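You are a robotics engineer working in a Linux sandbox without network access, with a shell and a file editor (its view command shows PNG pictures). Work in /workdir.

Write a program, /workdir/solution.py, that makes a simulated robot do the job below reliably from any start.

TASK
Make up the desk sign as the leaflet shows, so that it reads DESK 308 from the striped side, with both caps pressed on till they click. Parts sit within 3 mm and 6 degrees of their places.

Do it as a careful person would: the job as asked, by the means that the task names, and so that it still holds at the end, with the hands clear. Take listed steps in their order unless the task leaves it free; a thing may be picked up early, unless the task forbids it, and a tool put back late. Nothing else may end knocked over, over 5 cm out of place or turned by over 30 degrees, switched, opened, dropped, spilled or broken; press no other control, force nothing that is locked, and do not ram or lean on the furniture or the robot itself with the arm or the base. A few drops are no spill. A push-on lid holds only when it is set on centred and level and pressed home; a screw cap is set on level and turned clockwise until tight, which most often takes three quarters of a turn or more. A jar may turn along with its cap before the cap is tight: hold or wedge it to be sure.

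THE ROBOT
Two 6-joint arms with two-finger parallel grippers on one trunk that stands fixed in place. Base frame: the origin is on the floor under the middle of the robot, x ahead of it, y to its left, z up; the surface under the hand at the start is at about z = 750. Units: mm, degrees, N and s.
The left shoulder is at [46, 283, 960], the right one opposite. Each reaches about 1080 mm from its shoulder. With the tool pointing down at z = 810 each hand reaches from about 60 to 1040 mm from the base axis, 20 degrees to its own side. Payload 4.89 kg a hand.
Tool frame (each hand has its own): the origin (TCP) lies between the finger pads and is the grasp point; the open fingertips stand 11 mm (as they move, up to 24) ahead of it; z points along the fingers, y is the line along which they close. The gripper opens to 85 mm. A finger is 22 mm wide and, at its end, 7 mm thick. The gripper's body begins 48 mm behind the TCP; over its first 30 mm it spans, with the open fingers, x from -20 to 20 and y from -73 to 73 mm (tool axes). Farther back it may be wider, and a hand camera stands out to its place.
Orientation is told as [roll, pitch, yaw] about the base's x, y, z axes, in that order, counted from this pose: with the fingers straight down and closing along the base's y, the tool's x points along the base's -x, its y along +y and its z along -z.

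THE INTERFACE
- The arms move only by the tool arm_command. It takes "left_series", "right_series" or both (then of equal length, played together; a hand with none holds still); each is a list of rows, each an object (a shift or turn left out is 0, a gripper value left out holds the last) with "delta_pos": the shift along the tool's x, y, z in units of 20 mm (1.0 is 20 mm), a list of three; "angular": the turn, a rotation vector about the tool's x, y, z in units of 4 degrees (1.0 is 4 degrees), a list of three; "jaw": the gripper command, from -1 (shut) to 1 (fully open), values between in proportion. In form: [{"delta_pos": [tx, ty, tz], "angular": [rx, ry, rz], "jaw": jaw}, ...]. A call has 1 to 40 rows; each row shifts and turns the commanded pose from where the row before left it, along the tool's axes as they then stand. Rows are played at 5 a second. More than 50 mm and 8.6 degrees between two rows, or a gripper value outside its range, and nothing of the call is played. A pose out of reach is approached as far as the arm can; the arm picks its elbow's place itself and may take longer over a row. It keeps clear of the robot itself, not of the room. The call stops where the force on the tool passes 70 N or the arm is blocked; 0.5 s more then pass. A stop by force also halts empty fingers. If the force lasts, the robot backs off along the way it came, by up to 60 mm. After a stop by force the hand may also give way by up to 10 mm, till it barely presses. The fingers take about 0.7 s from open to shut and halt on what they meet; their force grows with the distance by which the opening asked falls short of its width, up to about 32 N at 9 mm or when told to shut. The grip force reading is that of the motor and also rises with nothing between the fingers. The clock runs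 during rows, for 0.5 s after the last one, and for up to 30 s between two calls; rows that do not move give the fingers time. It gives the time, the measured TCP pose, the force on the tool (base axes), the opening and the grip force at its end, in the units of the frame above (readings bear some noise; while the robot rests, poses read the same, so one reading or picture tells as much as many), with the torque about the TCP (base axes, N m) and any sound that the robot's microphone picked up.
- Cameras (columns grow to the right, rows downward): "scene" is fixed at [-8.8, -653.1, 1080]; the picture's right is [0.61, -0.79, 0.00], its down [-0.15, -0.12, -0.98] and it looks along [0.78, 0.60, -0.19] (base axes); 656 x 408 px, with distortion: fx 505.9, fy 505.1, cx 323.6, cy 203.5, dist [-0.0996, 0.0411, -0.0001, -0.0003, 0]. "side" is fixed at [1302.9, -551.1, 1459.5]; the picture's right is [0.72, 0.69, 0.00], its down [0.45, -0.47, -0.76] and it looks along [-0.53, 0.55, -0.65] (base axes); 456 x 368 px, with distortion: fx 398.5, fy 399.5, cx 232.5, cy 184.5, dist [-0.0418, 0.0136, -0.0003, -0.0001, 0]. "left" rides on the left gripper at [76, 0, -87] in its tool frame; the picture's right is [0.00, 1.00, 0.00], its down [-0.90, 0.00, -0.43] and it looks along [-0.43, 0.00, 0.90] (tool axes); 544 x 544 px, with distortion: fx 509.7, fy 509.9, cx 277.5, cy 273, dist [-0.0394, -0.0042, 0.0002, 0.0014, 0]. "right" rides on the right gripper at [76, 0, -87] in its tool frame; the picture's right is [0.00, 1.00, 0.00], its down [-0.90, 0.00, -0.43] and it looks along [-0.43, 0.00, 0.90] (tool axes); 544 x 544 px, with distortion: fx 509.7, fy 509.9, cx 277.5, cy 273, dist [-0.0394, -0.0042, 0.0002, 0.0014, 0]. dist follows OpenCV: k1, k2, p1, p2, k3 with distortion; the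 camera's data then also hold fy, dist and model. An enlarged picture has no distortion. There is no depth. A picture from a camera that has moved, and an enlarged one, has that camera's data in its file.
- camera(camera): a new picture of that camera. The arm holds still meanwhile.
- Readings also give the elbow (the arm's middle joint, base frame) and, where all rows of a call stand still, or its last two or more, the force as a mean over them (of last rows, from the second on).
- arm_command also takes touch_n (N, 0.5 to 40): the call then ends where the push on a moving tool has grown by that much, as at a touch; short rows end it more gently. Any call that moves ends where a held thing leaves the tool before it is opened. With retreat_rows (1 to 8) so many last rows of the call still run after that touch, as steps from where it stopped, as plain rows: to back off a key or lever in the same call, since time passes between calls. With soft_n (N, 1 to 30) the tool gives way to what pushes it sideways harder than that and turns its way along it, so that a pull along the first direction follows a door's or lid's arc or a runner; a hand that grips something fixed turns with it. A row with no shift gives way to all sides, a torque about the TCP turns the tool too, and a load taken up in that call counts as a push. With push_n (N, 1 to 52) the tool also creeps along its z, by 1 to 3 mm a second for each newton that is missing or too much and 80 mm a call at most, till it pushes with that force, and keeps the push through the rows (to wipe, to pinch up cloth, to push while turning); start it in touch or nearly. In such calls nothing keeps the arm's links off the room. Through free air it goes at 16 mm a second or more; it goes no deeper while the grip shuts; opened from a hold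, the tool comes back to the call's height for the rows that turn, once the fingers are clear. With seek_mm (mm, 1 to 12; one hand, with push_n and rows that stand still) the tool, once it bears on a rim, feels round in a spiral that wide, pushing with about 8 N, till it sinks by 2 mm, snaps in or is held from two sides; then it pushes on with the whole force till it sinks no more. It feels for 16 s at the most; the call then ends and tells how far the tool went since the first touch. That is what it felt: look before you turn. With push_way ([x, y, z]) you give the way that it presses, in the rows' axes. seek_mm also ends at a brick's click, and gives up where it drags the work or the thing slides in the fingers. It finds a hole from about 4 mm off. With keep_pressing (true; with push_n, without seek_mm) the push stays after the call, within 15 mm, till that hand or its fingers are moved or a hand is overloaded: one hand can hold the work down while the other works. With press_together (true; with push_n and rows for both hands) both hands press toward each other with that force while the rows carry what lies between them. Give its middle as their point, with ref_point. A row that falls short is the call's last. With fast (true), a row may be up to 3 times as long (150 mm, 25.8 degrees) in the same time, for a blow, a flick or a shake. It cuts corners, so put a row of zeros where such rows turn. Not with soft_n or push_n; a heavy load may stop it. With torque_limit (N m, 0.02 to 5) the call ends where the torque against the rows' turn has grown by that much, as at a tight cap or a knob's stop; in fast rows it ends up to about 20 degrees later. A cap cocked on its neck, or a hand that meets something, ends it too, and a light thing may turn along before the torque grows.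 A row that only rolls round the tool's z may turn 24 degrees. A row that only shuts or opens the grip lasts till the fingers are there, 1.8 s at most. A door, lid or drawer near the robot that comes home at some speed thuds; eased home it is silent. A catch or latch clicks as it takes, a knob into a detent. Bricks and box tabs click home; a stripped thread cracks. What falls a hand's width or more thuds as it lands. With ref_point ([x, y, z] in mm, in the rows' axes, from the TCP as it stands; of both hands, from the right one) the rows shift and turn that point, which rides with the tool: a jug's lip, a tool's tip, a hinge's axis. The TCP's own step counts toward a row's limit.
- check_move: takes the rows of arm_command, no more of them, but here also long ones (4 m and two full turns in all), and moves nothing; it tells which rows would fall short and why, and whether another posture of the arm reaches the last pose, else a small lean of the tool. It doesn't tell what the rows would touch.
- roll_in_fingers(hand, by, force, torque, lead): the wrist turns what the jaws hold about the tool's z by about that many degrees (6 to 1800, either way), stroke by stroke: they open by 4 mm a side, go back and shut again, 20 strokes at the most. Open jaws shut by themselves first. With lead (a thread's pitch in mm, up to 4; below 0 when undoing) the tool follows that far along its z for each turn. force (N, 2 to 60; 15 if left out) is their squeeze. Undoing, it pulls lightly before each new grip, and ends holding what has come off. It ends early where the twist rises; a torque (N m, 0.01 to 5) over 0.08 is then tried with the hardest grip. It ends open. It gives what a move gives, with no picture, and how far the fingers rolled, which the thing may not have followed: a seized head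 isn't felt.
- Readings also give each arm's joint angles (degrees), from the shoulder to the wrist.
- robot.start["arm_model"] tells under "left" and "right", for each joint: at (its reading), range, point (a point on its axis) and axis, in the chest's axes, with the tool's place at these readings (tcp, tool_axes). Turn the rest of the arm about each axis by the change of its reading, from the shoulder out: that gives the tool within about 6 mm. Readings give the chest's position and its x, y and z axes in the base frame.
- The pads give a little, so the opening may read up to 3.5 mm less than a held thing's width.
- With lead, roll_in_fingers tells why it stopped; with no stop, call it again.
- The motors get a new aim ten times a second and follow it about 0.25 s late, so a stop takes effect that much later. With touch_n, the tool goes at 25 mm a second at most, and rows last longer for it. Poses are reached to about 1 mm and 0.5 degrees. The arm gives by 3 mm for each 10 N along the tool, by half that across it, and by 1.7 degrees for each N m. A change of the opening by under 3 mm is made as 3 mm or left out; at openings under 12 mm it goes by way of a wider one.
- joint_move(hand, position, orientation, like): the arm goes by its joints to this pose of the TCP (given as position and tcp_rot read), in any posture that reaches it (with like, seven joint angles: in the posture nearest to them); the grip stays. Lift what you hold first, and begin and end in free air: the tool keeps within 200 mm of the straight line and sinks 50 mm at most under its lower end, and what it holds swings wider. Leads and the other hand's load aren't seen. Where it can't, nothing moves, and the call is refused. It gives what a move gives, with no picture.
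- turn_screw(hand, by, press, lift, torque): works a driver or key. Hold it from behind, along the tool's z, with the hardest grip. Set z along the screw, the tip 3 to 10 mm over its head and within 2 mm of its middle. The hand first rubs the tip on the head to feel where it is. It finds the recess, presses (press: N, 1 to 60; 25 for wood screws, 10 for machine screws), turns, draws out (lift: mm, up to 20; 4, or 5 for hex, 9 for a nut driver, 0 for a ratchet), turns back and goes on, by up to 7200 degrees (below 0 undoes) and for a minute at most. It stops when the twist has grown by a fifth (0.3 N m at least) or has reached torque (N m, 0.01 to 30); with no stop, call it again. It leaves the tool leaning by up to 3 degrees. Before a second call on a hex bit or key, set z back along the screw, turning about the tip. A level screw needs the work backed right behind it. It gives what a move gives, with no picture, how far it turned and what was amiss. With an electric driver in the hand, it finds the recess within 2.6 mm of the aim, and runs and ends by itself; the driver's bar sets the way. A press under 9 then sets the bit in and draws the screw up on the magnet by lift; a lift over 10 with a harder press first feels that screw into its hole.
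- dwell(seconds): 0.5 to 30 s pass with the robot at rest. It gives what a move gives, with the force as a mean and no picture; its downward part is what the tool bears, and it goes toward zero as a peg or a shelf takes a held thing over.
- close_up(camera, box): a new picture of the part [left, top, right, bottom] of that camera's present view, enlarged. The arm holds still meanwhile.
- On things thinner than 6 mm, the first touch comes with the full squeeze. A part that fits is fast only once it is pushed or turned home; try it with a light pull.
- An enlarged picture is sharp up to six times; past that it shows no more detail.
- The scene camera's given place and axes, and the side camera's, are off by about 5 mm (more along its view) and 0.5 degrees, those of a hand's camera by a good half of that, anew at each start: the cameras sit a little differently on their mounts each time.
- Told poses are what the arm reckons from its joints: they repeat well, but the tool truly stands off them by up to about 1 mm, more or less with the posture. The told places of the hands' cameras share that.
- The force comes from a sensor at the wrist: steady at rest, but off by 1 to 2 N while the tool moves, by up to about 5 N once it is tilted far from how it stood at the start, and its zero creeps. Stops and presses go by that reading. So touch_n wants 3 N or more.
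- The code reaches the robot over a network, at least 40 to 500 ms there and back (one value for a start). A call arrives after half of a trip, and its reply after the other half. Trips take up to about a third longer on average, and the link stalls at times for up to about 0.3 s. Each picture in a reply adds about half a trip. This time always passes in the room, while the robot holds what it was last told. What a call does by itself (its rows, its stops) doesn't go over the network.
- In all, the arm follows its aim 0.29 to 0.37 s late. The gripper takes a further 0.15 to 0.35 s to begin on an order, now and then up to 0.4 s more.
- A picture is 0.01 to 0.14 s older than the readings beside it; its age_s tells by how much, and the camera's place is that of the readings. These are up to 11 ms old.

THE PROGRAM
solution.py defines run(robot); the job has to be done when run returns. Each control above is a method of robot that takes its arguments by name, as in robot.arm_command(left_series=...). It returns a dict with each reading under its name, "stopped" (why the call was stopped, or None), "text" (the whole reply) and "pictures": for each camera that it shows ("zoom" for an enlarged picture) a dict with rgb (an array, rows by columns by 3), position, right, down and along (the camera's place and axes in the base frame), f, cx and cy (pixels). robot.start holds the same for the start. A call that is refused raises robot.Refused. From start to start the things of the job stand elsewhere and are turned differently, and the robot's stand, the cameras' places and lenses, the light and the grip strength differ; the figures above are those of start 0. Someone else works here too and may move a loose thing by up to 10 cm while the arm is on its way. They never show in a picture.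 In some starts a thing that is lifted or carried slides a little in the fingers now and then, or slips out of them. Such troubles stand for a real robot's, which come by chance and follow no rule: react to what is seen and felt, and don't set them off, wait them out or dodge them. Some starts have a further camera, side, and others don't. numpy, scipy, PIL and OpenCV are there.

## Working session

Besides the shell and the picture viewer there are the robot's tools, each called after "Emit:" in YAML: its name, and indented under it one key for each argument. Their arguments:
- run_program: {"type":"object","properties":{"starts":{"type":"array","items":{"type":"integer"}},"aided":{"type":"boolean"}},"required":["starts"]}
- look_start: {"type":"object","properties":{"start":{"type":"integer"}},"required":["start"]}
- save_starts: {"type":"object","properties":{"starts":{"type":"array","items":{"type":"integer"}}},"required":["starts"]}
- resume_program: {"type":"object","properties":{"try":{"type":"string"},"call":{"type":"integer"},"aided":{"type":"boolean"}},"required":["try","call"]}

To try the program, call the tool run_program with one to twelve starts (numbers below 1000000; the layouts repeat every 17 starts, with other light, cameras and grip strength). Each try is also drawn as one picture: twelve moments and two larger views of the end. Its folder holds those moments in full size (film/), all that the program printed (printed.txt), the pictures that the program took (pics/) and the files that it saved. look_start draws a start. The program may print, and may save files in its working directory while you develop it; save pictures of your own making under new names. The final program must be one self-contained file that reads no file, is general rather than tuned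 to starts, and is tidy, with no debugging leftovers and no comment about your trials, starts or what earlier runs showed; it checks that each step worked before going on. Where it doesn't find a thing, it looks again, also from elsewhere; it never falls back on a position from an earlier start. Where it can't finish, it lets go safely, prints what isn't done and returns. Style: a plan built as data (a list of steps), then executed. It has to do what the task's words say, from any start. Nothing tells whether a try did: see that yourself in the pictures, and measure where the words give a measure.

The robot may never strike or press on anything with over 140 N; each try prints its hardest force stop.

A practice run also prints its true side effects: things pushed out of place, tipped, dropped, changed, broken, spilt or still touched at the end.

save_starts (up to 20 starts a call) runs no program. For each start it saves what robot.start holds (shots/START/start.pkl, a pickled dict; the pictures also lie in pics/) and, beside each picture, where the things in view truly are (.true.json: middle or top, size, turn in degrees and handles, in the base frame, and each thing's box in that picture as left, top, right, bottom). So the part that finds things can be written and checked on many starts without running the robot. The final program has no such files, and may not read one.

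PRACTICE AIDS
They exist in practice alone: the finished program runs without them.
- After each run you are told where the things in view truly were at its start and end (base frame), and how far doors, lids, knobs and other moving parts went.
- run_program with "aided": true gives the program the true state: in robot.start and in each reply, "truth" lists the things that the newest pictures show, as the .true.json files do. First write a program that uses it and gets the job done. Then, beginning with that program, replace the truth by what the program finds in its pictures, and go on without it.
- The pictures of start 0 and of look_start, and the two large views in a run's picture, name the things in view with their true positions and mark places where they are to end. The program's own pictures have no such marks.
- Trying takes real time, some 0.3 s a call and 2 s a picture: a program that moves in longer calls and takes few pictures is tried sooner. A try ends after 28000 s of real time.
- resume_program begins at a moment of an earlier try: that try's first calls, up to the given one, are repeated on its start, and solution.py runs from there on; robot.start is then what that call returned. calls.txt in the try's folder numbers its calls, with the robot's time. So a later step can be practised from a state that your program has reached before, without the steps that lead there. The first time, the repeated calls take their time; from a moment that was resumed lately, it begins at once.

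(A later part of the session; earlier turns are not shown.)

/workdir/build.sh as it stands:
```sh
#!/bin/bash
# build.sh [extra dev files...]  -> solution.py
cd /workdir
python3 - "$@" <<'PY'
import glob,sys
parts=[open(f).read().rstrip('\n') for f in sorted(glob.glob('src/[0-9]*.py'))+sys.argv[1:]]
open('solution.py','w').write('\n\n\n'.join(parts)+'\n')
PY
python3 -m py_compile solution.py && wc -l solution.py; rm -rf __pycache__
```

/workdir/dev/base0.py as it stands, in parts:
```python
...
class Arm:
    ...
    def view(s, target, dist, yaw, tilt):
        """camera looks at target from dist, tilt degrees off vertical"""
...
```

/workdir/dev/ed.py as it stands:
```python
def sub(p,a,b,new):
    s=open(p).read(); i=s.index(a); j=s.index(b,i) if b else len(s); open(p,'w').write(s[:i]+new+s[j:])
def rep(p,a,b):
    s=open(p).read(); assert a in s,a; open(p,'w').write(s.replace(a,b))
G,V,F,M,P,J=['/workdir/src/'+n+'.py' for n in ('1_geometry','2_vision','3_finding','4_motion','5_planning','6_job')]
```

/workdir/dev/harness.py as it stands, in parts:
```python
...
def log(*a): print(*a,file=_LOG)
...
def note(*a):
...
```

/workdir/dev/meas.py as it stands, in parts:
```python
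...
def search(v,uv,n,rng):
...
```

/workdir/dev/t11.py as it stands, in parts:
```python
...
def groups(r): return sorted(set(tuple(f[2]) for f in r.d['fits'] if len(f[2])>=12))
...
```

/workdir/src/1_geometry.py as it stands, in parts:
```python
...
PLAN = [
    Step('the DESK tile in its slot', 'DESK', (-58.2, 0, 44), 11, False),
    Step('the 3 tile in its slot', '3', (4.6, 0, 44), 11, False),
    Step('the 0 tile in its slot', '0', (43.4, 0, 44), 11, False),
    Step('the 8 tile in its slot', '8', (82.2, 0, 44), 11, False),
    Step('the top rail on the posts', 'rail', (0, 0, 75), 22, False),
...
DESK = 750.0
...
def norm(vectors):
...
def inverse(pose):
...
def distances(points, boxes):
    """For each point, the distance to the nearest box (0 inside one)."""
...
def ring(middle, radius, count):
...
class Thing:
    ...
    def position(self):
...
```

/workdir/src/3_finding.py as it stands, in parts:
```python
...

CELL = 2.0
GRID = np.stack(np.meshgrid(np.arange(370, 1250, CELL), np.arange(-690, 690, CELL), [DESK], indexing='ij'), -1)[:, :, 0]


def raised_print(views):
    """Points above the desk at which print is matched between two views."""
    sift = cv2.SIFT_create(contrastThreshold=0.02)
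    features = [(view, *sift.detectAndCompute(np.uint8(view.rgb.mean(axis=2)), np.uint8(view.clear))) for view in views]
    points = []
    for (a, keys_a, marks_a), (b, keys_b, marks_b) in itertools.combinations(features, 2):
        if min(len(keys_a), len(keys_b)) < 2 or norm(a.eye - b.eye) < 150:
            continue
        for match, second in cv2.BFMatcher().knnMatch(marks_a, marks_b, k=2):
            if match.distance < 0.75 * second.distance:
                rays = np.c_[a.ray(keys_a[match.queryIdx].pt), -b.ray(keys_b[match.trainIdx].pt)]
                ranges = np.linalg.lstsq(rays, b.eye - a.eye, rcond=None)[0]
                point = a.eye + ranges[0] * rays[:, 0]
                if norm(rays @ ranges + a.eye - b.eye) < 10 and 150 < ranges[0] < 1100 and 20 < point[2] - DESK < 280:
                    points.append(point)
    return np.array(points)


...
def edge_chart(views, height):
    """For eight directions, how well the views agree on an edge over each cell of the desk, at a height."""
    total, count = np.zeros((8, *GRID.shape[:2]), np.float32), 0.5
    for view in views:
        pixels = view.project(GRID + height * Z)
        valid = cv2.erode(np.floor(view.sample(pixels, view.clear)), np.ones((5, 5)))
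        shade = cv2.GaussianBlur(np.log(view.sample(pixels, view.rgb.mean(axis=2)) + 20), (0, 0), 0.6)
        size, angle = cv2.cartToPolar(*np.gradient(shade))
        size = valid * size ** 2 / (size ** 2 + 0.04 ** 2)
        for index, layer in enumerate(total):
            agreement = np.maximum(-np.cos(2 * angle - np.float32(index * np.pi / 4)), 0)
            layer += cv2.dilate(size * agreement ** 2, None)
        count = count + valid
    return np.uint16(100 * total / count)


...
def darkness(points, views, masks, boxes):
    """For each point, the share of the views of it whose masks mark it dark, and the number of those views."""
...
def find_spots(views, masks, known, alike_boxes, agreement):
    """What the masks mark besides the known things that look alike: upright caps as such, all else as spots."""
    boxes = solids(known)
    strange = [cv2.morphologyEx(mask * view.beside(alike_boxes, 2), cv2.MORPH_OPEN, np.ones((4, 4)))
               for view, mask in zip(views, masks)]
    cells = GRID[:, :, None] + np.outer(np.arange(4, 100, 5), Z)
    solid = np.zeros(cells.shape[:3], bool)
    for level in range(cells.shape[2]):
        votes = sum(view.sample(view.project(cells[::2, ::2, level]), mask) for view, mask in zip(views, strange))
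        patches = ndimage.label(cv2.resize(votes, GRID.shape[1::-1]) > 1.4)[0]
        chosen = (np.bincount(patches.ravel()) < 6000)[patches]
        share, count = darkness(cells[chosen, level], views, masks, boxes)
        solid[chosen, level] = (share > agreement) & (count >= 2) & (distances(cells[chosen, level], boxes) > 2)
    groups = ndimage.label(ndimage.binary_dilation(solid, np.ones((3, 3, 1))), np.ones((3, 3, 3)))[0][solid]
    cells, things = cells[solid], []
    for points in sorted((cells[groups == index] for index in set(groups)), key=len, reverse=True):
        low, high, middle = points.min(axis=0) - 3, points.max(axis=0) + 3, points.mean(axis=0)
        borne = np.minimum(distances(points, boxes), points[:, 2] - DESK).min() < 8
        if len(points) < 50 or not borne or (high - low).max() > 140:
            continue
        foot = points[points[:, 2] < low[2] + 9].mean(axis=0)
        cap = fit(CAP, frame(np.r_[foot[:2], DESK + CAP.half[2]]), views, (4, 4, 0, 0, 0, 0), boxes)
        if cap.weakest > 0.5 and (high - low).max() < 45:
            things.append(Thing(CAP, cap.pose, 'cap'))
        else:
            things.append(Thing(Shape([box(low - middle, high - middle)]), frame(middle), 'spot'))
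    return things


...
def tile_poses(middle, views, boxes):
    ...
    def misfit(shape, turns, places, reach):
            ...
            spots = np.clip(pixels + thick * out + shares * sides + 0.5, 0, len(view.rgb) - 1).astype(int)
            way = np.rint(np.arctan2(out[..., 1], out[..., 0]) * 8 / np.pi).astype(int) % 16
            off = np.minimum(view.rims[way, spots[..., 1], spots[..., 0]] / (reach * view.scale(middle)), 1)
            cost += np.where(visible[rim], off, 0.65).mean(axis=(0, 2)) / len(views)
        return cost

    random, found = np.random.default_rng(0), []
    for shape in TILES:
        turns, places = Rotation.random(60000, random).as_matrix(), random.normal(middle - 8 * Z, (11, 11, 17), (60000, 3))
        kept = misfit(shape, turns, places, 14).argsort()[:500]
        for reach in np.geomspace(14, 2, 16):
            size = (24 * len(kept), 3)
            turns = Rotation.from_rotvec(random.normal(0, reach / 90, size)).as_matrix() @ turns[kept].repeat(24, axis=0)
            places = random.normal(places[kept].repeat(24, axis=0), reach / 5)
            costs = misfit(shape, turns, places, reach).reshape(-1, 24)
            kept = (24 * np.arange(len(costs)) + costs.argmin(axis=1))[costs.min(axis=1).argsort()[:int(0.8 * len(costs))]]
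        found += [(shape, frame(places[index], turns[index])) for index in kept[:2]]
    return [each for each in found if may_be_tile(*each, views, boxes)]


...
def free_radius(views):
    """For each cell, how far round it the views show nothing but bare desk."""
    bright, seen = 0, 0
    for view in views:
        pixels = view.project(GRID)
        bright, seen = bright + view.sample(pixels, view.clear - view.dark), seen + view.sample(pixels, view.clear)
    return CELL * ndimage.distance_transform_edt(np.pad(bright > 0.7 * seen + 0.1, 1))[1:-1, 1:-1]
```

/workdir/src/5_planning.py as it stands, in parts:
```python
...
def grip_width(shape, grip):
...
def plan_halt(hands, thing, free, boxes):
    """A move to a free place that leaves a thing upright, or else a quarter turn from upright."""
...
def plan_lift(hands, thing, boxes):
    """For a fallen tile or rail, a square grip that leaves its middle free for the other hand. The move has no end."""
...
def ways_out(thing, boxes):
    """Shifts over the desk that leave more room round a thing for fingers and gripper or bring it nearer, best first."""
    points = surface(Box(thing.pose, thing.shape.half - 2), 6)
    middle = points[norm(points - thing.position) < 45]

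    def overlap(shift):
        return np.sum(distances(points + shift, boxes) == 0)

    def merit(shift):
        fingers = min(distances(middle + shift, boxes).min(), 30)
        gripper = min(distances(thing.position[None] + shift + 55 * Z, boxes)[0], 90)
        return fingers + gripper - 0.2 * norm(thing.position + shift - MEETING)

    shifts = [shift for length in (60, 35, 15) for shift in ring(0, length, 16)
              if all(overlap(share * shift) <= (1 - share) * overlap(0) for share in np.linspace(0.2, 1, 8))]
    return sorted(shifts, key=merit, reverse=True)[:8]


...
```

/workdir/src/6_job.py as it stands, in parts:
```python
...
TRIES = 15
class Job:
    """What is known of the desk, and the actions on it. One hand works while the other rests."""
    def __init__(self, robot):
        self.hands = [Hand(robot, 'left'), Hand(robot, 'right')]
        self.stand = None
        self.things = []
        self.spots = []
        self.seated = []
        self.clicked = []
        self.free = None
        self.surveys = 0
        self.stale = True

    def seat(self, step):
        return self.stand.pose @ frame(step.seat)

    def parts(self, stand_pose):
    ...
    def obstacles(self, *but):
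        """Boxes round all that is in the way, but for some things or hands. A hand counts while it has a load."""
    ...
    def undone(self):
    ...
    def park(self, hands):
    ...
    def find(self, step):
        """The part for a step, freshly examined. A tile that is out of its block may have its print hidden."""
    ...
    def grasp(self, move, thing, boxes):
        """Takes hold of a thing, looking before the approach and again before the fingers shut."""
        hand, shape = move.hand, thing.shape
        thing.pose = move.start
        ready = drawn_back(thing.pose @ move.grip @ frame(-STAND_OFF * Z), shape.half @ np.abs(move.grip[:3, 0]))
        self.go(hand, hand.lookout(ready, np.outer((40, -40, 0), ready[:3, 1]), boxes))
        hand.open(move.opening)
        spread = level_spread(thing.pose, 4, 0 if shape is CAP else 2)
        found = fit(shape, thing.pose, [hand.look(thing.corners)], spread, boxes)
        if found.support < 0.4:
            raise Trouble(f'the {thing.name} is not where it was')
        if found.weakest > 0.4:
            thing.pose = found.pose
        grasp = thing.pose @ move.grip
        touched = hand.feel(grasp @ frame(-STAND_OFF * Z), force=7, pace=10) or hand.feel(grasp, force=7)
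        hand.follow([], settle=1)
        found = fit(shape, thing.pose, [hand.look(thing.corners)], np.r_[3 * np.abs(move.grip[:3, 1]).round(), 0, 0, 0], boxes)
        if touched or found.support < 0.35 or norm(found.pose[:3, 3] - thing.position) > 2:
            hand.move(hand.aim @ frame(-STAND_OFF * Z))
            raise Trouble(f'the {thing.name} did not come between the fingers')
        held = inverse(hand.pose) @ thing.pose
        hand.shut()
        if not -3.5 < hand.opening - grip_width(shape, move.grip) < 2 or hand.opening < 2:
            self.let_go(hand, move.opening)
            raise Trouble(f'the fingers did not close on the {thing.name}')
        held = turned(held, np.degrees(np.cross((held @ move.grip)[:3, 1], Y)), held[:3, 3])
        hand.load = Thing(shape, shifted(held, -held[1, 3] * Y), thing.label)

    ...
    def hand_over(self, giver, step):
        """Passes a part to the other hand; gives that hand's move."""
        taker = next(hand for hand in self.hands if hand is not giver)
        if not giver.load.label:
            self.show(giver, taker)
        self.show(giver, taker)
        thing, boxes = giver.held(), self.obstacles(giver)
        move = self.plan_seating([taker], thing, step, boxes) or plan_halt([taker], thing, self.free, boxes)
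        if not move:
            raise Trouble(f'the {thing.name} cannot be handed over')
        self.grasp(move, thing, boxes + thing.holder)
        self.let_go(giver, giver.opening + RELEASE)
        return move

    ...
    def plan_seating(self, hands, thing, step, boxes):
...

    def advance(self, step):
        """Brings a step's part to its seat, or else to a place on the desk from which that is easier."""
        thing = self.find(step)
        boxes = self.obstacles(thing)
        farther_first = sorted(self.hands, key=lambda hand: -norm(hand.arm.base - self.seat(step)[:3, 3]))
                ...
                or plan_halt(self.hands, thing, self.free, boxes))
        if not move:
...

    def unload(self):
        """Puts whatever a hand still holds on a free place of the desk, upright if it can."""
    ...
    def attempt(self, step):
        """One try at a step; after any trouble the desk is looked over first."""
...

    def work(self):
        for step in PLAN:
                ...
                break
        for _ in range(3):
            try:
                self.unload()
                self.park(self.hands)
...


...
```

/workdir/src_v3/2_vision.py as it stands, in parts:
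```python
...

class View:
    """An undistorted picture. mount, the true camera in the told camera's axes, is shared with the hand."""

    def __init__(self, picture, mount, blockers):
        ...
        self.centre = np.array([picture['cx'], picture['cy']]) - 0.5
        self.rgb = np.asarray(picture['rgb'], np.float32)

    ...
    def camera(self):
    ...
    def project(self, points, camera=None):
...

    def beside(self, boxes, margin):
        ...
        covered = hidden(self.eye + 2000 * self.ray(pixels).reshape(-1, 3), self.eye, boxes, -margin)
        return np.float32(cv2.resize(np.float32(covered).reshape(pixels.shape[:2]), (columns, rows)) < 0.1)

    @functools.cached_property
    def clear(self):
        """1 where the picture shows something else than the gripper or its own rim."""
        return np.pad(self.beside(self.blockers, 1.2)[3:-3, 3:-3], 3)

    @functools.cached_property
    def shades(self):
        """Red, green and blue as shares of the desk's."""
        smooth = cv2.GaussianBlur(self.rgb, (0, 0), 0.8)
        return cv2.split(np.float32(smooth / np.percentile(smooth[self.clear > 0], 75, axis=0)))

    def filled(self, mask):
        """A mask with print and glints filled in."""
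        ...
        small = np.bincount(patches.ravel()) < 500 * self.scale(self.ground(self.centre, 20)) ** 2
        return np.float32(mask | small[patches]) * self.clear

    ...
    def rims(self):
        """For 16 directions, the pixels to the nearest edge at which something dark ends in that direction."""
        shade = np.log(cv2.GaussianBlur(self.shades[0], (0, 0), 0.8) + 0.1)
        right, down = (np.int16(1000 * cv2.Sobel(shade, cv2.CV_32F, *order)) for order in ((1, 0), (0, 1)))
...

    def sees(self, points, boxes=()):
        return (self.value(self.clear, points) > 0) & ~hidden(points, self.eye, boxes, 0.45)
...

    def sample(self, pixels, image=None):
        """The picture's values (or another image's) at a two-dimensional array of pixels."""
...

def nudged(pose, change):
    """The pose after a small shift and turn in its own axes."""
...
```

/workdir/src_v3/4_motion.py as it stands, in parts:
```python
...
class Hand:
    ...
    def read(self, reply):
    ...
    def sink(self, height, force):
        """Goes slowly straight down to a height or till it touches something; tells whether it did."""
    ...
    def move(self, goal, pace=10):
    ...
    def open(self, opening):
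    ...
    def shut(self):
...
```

```bash
cd /workdir && cat > dev/t28.py <<'EOF'
import glob,re
for d in sorted(glob.glob('/workdir/runs/02[24]_start*')):
    last=None; g=None
    for l in open(d+'/log.txt'):
        l=re.sub(r'\s+',' ',l)
        if l.startswith('>> grasp'): g=l
        if g and 'touch_n' in l: last=l
        if g and ' n1 -1 ' in l:
            if re.search(r'<(WORD|DIGIT) \w* ?\[[^\]]* 75\d\.?\d?\s*\]',g):
                z0=re.search(r'\} \[[^\]]*, ([\d.]+)\] \[([^\]]*)\]',last); m=re.search(r'-1 \[[^\]]*, ([\d.]+)\].* F (\[[^\]]*\]) w (\S+) (\S+)',l)
                print(d[-11:],g[14:19],re.search(r'<(\w+)',g)[1],'z',z0[1],'rot',z0[2][:12],'->',*m.groups())
            g=None
EOF
python3 dev/t28.py | awk 'NR<=45'
```

```text
022_start28 left  DIGIT z 771.0 rot 0.0, 0.1, 19 -> 771.1 [-0.5, 0.1, 1.4] 56.1 39.4
022_start28 right DIGIT z 774.4 rot -0.2, 0.1, 6 -> 774.7 [0.6, 0.2, -0.2] 36.0 39.5
022_start29 right DIGIT z 776.5 rot 0.1, -14.9,  -> 776.6 [-0.1, 0.9, 0.3] 36.0 34.5
022_start29 right DIGIT z 774.0 rot 0.0, 0.2, 31 -> 774.2 [-0.4, 0.3, 0.7] 36.0 34.3
022_start30 left  DIGIT z 774.1 rot 0.2, 0.0, -3 -> 774.4 [-0.3, 0.0, -0.3] 35.9 24.0
022_start31 left  WORD z 771.8 rot 0.2, 0.1, -4 -> 771.5 [0.2, 0.2, 0.1] 56.1 44.3
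022_start31 left  WORD z 770.7 rot -0.2, -0.1,  -> 770.9 [-0.2, 0.6, 0.9] 56.1 44.3
022_start31 left  WORD z 771.1 rot -0.2, -0.1,  -> 771.2 [0.1, 0.4, 0.6] 56.1 44.5
022_start31 right DIGIT z 771.1 rot 0.0, 0.1, -7 -> 778.4 [-3.8, 0.2, 14.0] 0.0 34.6
022_start31 right DIGIT z 774.7 rot -0.1, 0.0, 1 -> 774.6 [-0.2, 0.5, 0.7] 35.9 44.6
022_start31 left  DIGIT z 779.7 rot 2.8, -7.6, - -> 779.8 [-0.2, 0.9, 0.6] 56.1 44.8
022_start31 right DIGIT z 774.3 rot 0.0, -0.3, 8 -> 774.6 [-0.4, 0.1, 1.2] 35.9 44.7
022_start32 right DIGIT z 781.8 rot 0.0, 4.2, -8 -> 782.0 [-0.2, 0.7, 0.6] 35.9 36.4
022_start32 left  DIGIT z 774.2 rot 0.2, 0.0, 30 -> 774.4 [0.0, 0.8, 0.6] 35.9 37.0
022_start32 left  DIGIT z 774.2 rot 0.1, -0.1, 6 -> 774.4 [0.0, 0.5, 2.0] 35.9 37.0
022_start33 right DIGIT z 773.9 rot 0.2, 0.0, 1. -> 774.0 [-0.5, 0.6, 0.6] 36.0 41.5
022_start33 right DIGIT z 774.3 rot -0.2, 0.1, 2 -> 774.4 [-0.9, 0.7, 0.5] 36.0 41.6
022_start35 right WORD z 771.4 rot -0.1, 0.1, - -> 778.6 [0.5, -0.4, 1.2] 0.0 18.9
022_start35 right WORD z 770.9 rot -0.4, 0.1, - -> 770.9 [0.0, 0.0, 0.6] 56.1 26.1
022_start35 right DIGIT z 776.5 rot -0.1, 20.0,  -> 776.5 [-0.1, -0.1, -0.2] 36.1 26.0
022_start35 right DIGIT z 774.0 rot -0.1, 0.0, - -> 773.7 [0.1, -0.2, 0.4] 36.1 26.1
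022_start38 right DIGIT z 774.9 rot 0.0, -0.1, - -> 775.1 [0.3, -0.4, 1.3] 35.9 32.8
022_start38 left  DIGIT z 775.5 rot -0.2, -10.1, -> 775.7 [0.7, 0.3, 0.4] 35.9 33.1
022_start38 right DIGIT z 773.2 rot 0.2, 0.2, -3 -> 773.5 [0.1, -1.3, 1.0] 35.9 32.7
024_start52 right DIGIT z 770.9 rot -0.2, 0.1, - -> 771.2 [-1.2, 0.3, 1.0] 56.2 37.7
024_start52 left  DIGIT z 773.5 rot -0.1, -0.1,  -> 773.7 [0.7, 0.2, 0.7] 36.0 37.3
024_start52 left  DIGIT z 773.7 rot -0.1, 0.1, 4 -> 773.7 [0.5, 0.1, 0.9] 36.0 38.1
024_start52 left  DIGIT z 773.9 rot -0.2, -0.2,  -> 774.0 [0.8, 0.1, 1.1] 36.0 38.0
024_start62 right WORD z 770.9 rot 0.0, 0.1, 89 -> 778.0 [0.1, 0.2, 0.8] 0.0 21.3
024_start62 right WORD z 771.0 rot 0.1, -0.1, 9 -> 777.9 [-0.4, 0.2, 2.7] 0.0 18.4
024_start62 right WORD z 771.3 rot 0.0, 0.1, 89 -> 777.8 [0.7, -0.1, 2.0] 0.0 23.4
024_start62 right WORD z 770.5 rot 0.0, -0.1, 9 -> 777.9 [-1.8, 0.9, 11.7] 0.0 19.0
024_start62 right WORD z 771.3 rot -0.1, 0.1, 8 -> 777.8 [-4.3, 0.3, 14.0] 0.0 19.4
024_start62 right WORD z 771.3 rot 0.2, 0.1, 88 -> 778.0 [0.1, 1.7, -0.5] 0.0 23.7
024_start62 right WORD z 771.3 rot -0.1, 0.0, 8 -> 777.9 [0.5, 1.8, 0.6] 0.0 7.2
024_start62 right WORD z 771.5 rot 0.0, 0.1, 88 -> 777.9 [-1.4, 1.4, 13.3] 0.0 18.7
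024_start62 right WORD z 770.8 rot -0.1, 0.1, 8 -> 778.0 [0.9, 2.3, -1.9] 0.0 21.1
024_start62 right WORD z 770.6 rot 0.0, 0.0, 88 -> 778.1 [1.1, 2.6, -1.7] 0.0 23.0
024_start62 right WORD z 770.9 rot 0.0, 0.2, 90 -> 777.9 [0.5, 2.4, 10.1] 0.0 18.9
024_start62 right WORD z 770.8 rot -0.1, 0.1, 8 -> 777.8 [0.2, 2.0, 3.1] 0.0 5.7
024_start62 right WORD z 771.7 rot -0.1, 0.1, 9 -> 777.9 [-1.3, 1.7, 10.7] 0.0 18.8
024_start62 right WORD z 770.9 rot 0.0, 0.1, 90 -> 777.7 [-3.5, 0.0, 11.0] 0.0 19.0
```

```bash
cd /workdir/dev && python3 - <<'EOF'
from ed import *
# --- lighter pictures
rep(V,"self.rgb = np.asarray(picture['rgb'], np.float32)","self.rgb = np.ascontiguousarray(picture['rgb'], np.uint8)")
rep(V,"return np.float32(cv2.resize(np.float32(covered).reshape(pixels.shape[:2]), (columns, rows)) < 0.1)",
      "return np.uint8(cv2.resize(np.float32(covered).reshape(pixels.shape[:2]), (columns, rows)) < 0.1)")
sub(V,"    @functools.cached_property\n    def shades","    def filled",'''    @functools.cached_property
    def desk_colour(self):
        return np.float32(np.percentile(cv2.GaussianBlur(self.rgb, (0, 0), 0.8)[self.clear > 0], 75, axis=0))

    @property
    def shades(self):
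        """Red, green and blue as shares of the desk's."""
        return cv2.split(cv2.GaussianBlur(self.rgb / self.desk_colour, (0, 0), 0.8))

''')
rep(V,"return np.float32(mask | small[patches]) * self.clear","return (mask | small[patches]) * self.clear")
sub(V,"        shade = np.log(cv2.GaussianBlur(self.shades[0]","    def sees",'''        red = self.shades[0]
        shade = np.log(cv2.GaussianBlur(red, (0, 0), 0.8) + 0.1)
        right, down = (np.int16(1000 * cv2.Sobel(shade, cv2.CV_32F, *order)) for order in ((1, 0), (0, 1)))
        edges = (cv2.Canny(right, down, 160, 360, L2gradient=True) > 0) & (cv2.erode(red, np.ones((5, 5))) < 0.7)
        others = (~edges | (np.cos(np.arctan2(down, right) - angle) < 0.92) for angle in np.arange(16) * np.pi / 8)
        return np.stack([np.float16(cv2.distanceTransform(np.uint8(each), cv2.DIST_L2, 3)) for each in others])

''')
sub(V,"    def sample(self","def nudged",'''    def sample(self, pixels):
        """The picture's colours at a two-dimensional array of pixels."""
        return np.float32(cv2.remap(self.rgb, np.float32(pixels), None, cv2.INTER_LINEAR, borderMode=cv2.BORDER_REPLICATE))

    def chart(self, image, height):
        """An image's values at the cells of the grid, raised by a height."""
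        lens = np.array([[self.focal, 0, self.centre[0]], [0, self.focal, self.centre[1]], [0, 0, 1]])
        warp = lens @ self.camera[:3, :3].T @ np.c_[CELL * Y, CELL * X, GRID[0, 0] + height * Z - self.eye]
        return cv2.warpPerspective(np.float32(image), warp, GRID.shape[1::-1], flags=cv2.INTER_LINEAR | cv2.WARP_INVERSE_MAP)


''')
grid='''CELL = 2.0
GRID = np.stack(np.meshgrid(np.arange(370, 1250, CELL), np.arange(-690, 690, CELL), [DESK], indexing='ij'), -1)[:, :, 0]
'''
rep(F,"\n"+grid,"")
rep(V,"class View:","# The cells into which the desk is divided.\n"+grid+"\n\nclass View:")
rep(F,"sift.detectAndCompute(np.uint8(view.rgb.mean(axis=2)), np.uint8(view.clear))","sift.detectAndCompute(np.uint8(view.rgb.mean(axis=2)), view.clear)")
rep(F,"""        pixels = view.project(GRID + height * Z)
        valid = cv2.erode(np.floor(view.sample(pixels, view.clear)), np.ones((5, 5)))
        shade = cv2.GaussianBlur(np.log(view.sample(pixels, view.rgb.mean(axis=2)) + 20), (0, 0), 0.6)
""","""        valid = cv2.erode(np.floor(view.chart(view.clear, height)), np.ones((5, 5)))
        shade = cv2.GaussianBlur(np.log(view.chart(view.rgb.mean(axis=2), height) + 20), (0, 0), 0.6)
""")
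sub(F,"    cells = GRID[:, :, None]","    for points in sorted((cells",'''    heights = np.arange(4, 100, 5)
    solid = np.zeros((len(heights), *GRID.shape[:2]), bool)
    for layer, height in zip(solid, heights):
        patches = ndimage.label(sum(view.chart(mask, height) for view, mask in zip(views, strange)) > 1.4)[0]
        chosen = (np.bincount(patches.ravel()) < 6000)[patches]
        share, count = darkness(GRID[chosen] + height * Z, views, masks, boxes)
        layer[chosen] = (share > agreement) & (count >= 2) & (distances(GRID[chosen] + height * Z, boxes) > 2)
    groups = ndimage.label(ndimage.binary_dilation(solid, np.ones((1, 3, 3))), np.ones((3, 3, 3)))[0][solid]
    levels, rows, columns = np.nonzero(solid)
    cells, things = GRID[rows, columns] + np.outer(heights[levels], Z), []
''')
rep(F,"""        turns, places = Rotation.random(60000, random).as_matrix(), random.normal(middle - 8 * Z, (11, 11, 17), (60000, 3))
        kept = misfit(shape, turns, places, 14).argsort()[:500]
""","""        turns, places = Rotation.random(60000, random).as_matrix(), random.normal(middle - 8 * Z, (11, 11, 17), (60000, 3))
        batches = zip(np.split(turns, 10), np.split(places, 10))
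        kept = np.concatenate([misfit(shape, *batch, 14) for batch in batches]).argsort()[:500]
""")
sub(F,"    bright, seen = 0, 0\n",None,'''    bright = sum(view.chart(view.clear - view.dark, 0) for view in views)
    seen = sum(view.chart(view.clear, 0) for view in views)
    return CELL * ndimage.distance_transform_edt(np.pad(bright > 0.7 * seen + 0.1, 1))[1:-1, 1:-1]
''')
# --- pinching a flat tile
rep(J,"""        held = inverse(hand.pose) @ thing.pose
        hand.shut()
        if not -3.5 < hand.opening - grip_width(shape, move.grip) < 2 or hand.opening < 2:
""","""        width = grip_width(shape, move.grip)
        if thing.position[2] < DESK + 5:
            hand.open(width + 7)
            hand.sink(hand.pose[2, 3] - 7, force=3)
        held = inverse(hand.pose) @ thing.pose
        hand.shut()
        if not -3.5 < hand.opening - width < 2 or hand.opening < 2:
""")
rep(J,'''"""Takes hold of a thing, looking before the approach and again before the fingers shut."""''',
'''"""Takes hold of a thing, looking before and after the approach. Beside a flat tile the tips feel for the desk."""''')
rep(P,"""    def merit(shift):
        fingers""","""    def merit(shift):
        fingers""")
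rep(P,"""    shifts = [shift for length in (60, 35, 15) for shift in ring(0, length, 16)
              if all(overlap(share * shift) <= (1 - share) * overlap(0) for share in np.linspace(0.2, 1, 8))]
""","""    doubt = min(overlap(0), 0.1 * len(points))
    shifts = [shift for length in (60, 35, 15) for shift in ring(0, length, 16)
              if all(overlap(share * shift) <= (1 - share) * doubt for share in np.linspace(0.2, 1, 8))]
""")
EOF
python3 t27.py; grep -n "\.sample(\|\.rgb" ../src/*.py | cut -c1-170
```

```text
start peak 107 now 101 cpu 0.7
views peak 116 now 116 cpu 0.8
leaflet peak 191 now 170 cpu 2.4
stand peak 191 now 170 cpu 4.2
blocks peak 191 now 181 cpu 7.9
rail peak 191 now 172 cpu 10.4
strays peak 201 now 201 cpu 23.6
free peak 201 now 201 cpu 23.7
leaflet [1049.  245.  883.]|block [ 945. -289.  750.]|3 [ 930. -362.  784.]|DESK [ 945. -289.  784.]|6 [ 959. -215.  784.]|block [850. 203. 750.]|0 [835. 150. 784.]|5 [850. 203. 784.]|8 [865. 255. 784.]|rail [ 705. -309.  757.]|cap [ 820. -117.  758.]|cap [847.  -0. 758.]|spot [1206. -476.  758.]|
4
tile_poses peak 203 now 203 cpu 25.7
../src/2_vision.py:19:        self.rgb = np.ascontiguousarray(picture['rgb'], np.uint8)
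../src/2_vision.py:48:        rows, columns = self.rgb.shape[:2]
../src/2_vision.py:60:        return np.float32(np.percentile(cv2.GaussianBlur(self.rgb, (0, 0), 0.8)[self.clear > 0], 75, axis=0))
../src/2_vision.py:65:        return cv2.split(cv2.GaussianBlur(self.rgb / self.desk_colour, (0, 0), 0.8))
../src/2_vision.py:108:        return np.float32(cv2.remap(self.rgb, np.float32(pixels), None, cv2.INTER_LINEAR, borderMode=cv2.BORDER_REPLICATE))
../src/2_vision.py:146:        profile = np.mean([view.sample(lines + side * along[:, None]) for side in (-1.5, -0.5, 0.5, 1.5)], axis=0)
../src/3_finding.py:29:    features = [(view, *sift.detectAndCompute(np.uint8(view.rgb.mean(axis=2)), view.clear)) for view in views]
../src/3_finding.py:72:        shade = cv2.GaussianBlur(np.log(view.chart(view.rgb.mean(axis=2), height) + 20), (0, 0), 0.6)
../src/3_finding.py:120:    colours = np.vstack([view.value(view.rgb, points[view.sees(points)]) / np.percentile(view.rgb, 70, axis=(0, 1))
../src/3_finding.py:209:            face = view.sample(view.project(points))[..., 1]
../src/3_finding.py:269:            spots = np.clip(pixels + thick * out + shares * sides + 0.5, 0, len(view.rgb) - 1).astype(int)
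```

```bash
cd /workdir/dev && python3 - <<'EOF'
from ed import *
rep(J,"""        self.stale = True

    def seat(""","""        self.stale = True
        self.busy = None
        self.baffled = None

    def seat(""")
rep(J,"""        hand, shape = move.hand, thing.shape
        thing.pose = move.start
""","""        hand, shape = move.hand, thing.shape
        self.busy, thing.pose = hand, move.start
""")
sub(J,"    def advance(self","        if not move:\n            self.drag",'''    def choose(self, hands, thing, step):
        """The move that seats a thing, or else one that lifts it for the other hand or puts it down elsewhere."""
        boxes = self.obstacles(thing)
        hands = sorted(hands, key=lambda hand: -norm(hand.arm.base - self.seat(step)[:3, 3]))
        return (self.plan_seating(hands, thing, step, boxes) or plan_lift(hands, thing, boxes)
                or plan_halt(hands, thing, self.free, boxes))

    def advance(self, step):
        """Brings a step's part to its seat, or else to a place on the desk from which that is easier."""
        thing = self.find(step)
        move = self.choose([hand for hand in self.hands if hand is not self.baffled], thing, step)
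        if self.baffled and not move:
            move = self.choose([self.baffled], thing, step)
''')
sub(J,"    def work(self):","        for _ in range(3):\n            try:\n                self.unload()",'''    def carry_out(self, step):
        """Tries a step till it is done. A hand that meets the same trouble twice running leaves it to the other."""
        last = None
        for _ in range(TRIES):
            try:
                self.attempt(step)
                self.baffled = None
            except Trouble as trouble:
                print(f'{step.name}: {trouble}')
                self.baffled = self.busy if str(trouble) == last else None
                self.stale, last = True, str(trouble)
            if step not in self.undone():
                return True
        return False

    def work(self):
        for step in PLAN:
            if not self.carry_out(step) and not step.clicks:
                break
''')
s=open('x_drop.py').read()
s=s[:s.index('def work(self):')]+'''TRIES=10
def work(self):
    for step in PLAN:
        ok=self.carry_out(step)
        note('STEP',step.part,'ok' if ok else 'FAILED')
        if not ok and step.part=='rail': break
    self.unload(); self.park(self.hands)
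Job.work=work
def print(*a): pass
'''
open('x_drop.py','w').write(s)
EOF
cd .. && ./build.sh dev/x_drop.py dev/harness.py && sed -n '/def choose/,$p' src/6_job.py | head -40
```

```text
1891 solution.py
    def choose(self, hands, thing, step):
        """The move that seats a thing, or else one that lifts it for the other hand or puts it down elsewhere."""
        boxes = self.obstacles(thing)
        hands = sorted(hands, key=lambda hand: -norm(hand.arm.base - self.seat(step)[:3, 3]))
        return (self.plan_seating(hands, thing, step, boxes) or plan_lift(hands, thing, boxes)
                or plan_halt(hands, thing, self.free, boxes))

    def advance(self, step):
        """Brings a step's part to its seat, or else to a place on the desk from which that is easier."""
        thing = self.find(step)
        move = self.choose([hand for hand in self.hands if hand is not self.baffled], thing, step)
        if self.baffled and not move:
            move = self.choose([self.baffled], thing, step)
        if not move:
            self.drag(thing)
            return
        self.pick(move, thing)
        hand, _, end, _, _ = self.hand_over(move.hand, step) if move.end is None else move
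        if norm(end[:3, 3] - self.seat(step)[:3, 3]) > 1:
            self.set_down(hand, end)
            return
        hand.sounds = ''
        self.insert(hand, step, end)
        if step.clicks and hand.clicked():
            self.seated.append(step)
            self.clicked.append(step)
        elif not self.inspect(step, [hand]):
            raise Trouble(f'the {step.part} is not in its place')

    def unload(self):
        """Puts whatever a hand still holds on a free place of the desk, upright if it can."""
        for hand in self.hands:
            if hand.load:
                shape, grip, boxes = hand.load.shape, inverse(hand.load.pose), self.obstacles(hand)
                places = list(free_places(shape, self.free, boxes, hand.pose[:3, 3]))
                ups = [Z] * int(grip[2, 2] < -0.45) + [upward(frame(turn=180 * X) @ hand.load.pose)]
                poses = (pose for up, place in itertools.product(ups, places)
                         for pose in sorted(desk_poses(shape, up, place), key=lambda pose: strain(hand, pose @ grip))
                         if workable(hand, shifted(pose @ grip, 2 * Z), hand.opening, hand.opening + RELEASE, boxes))
                pose = next(poses, None)
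```

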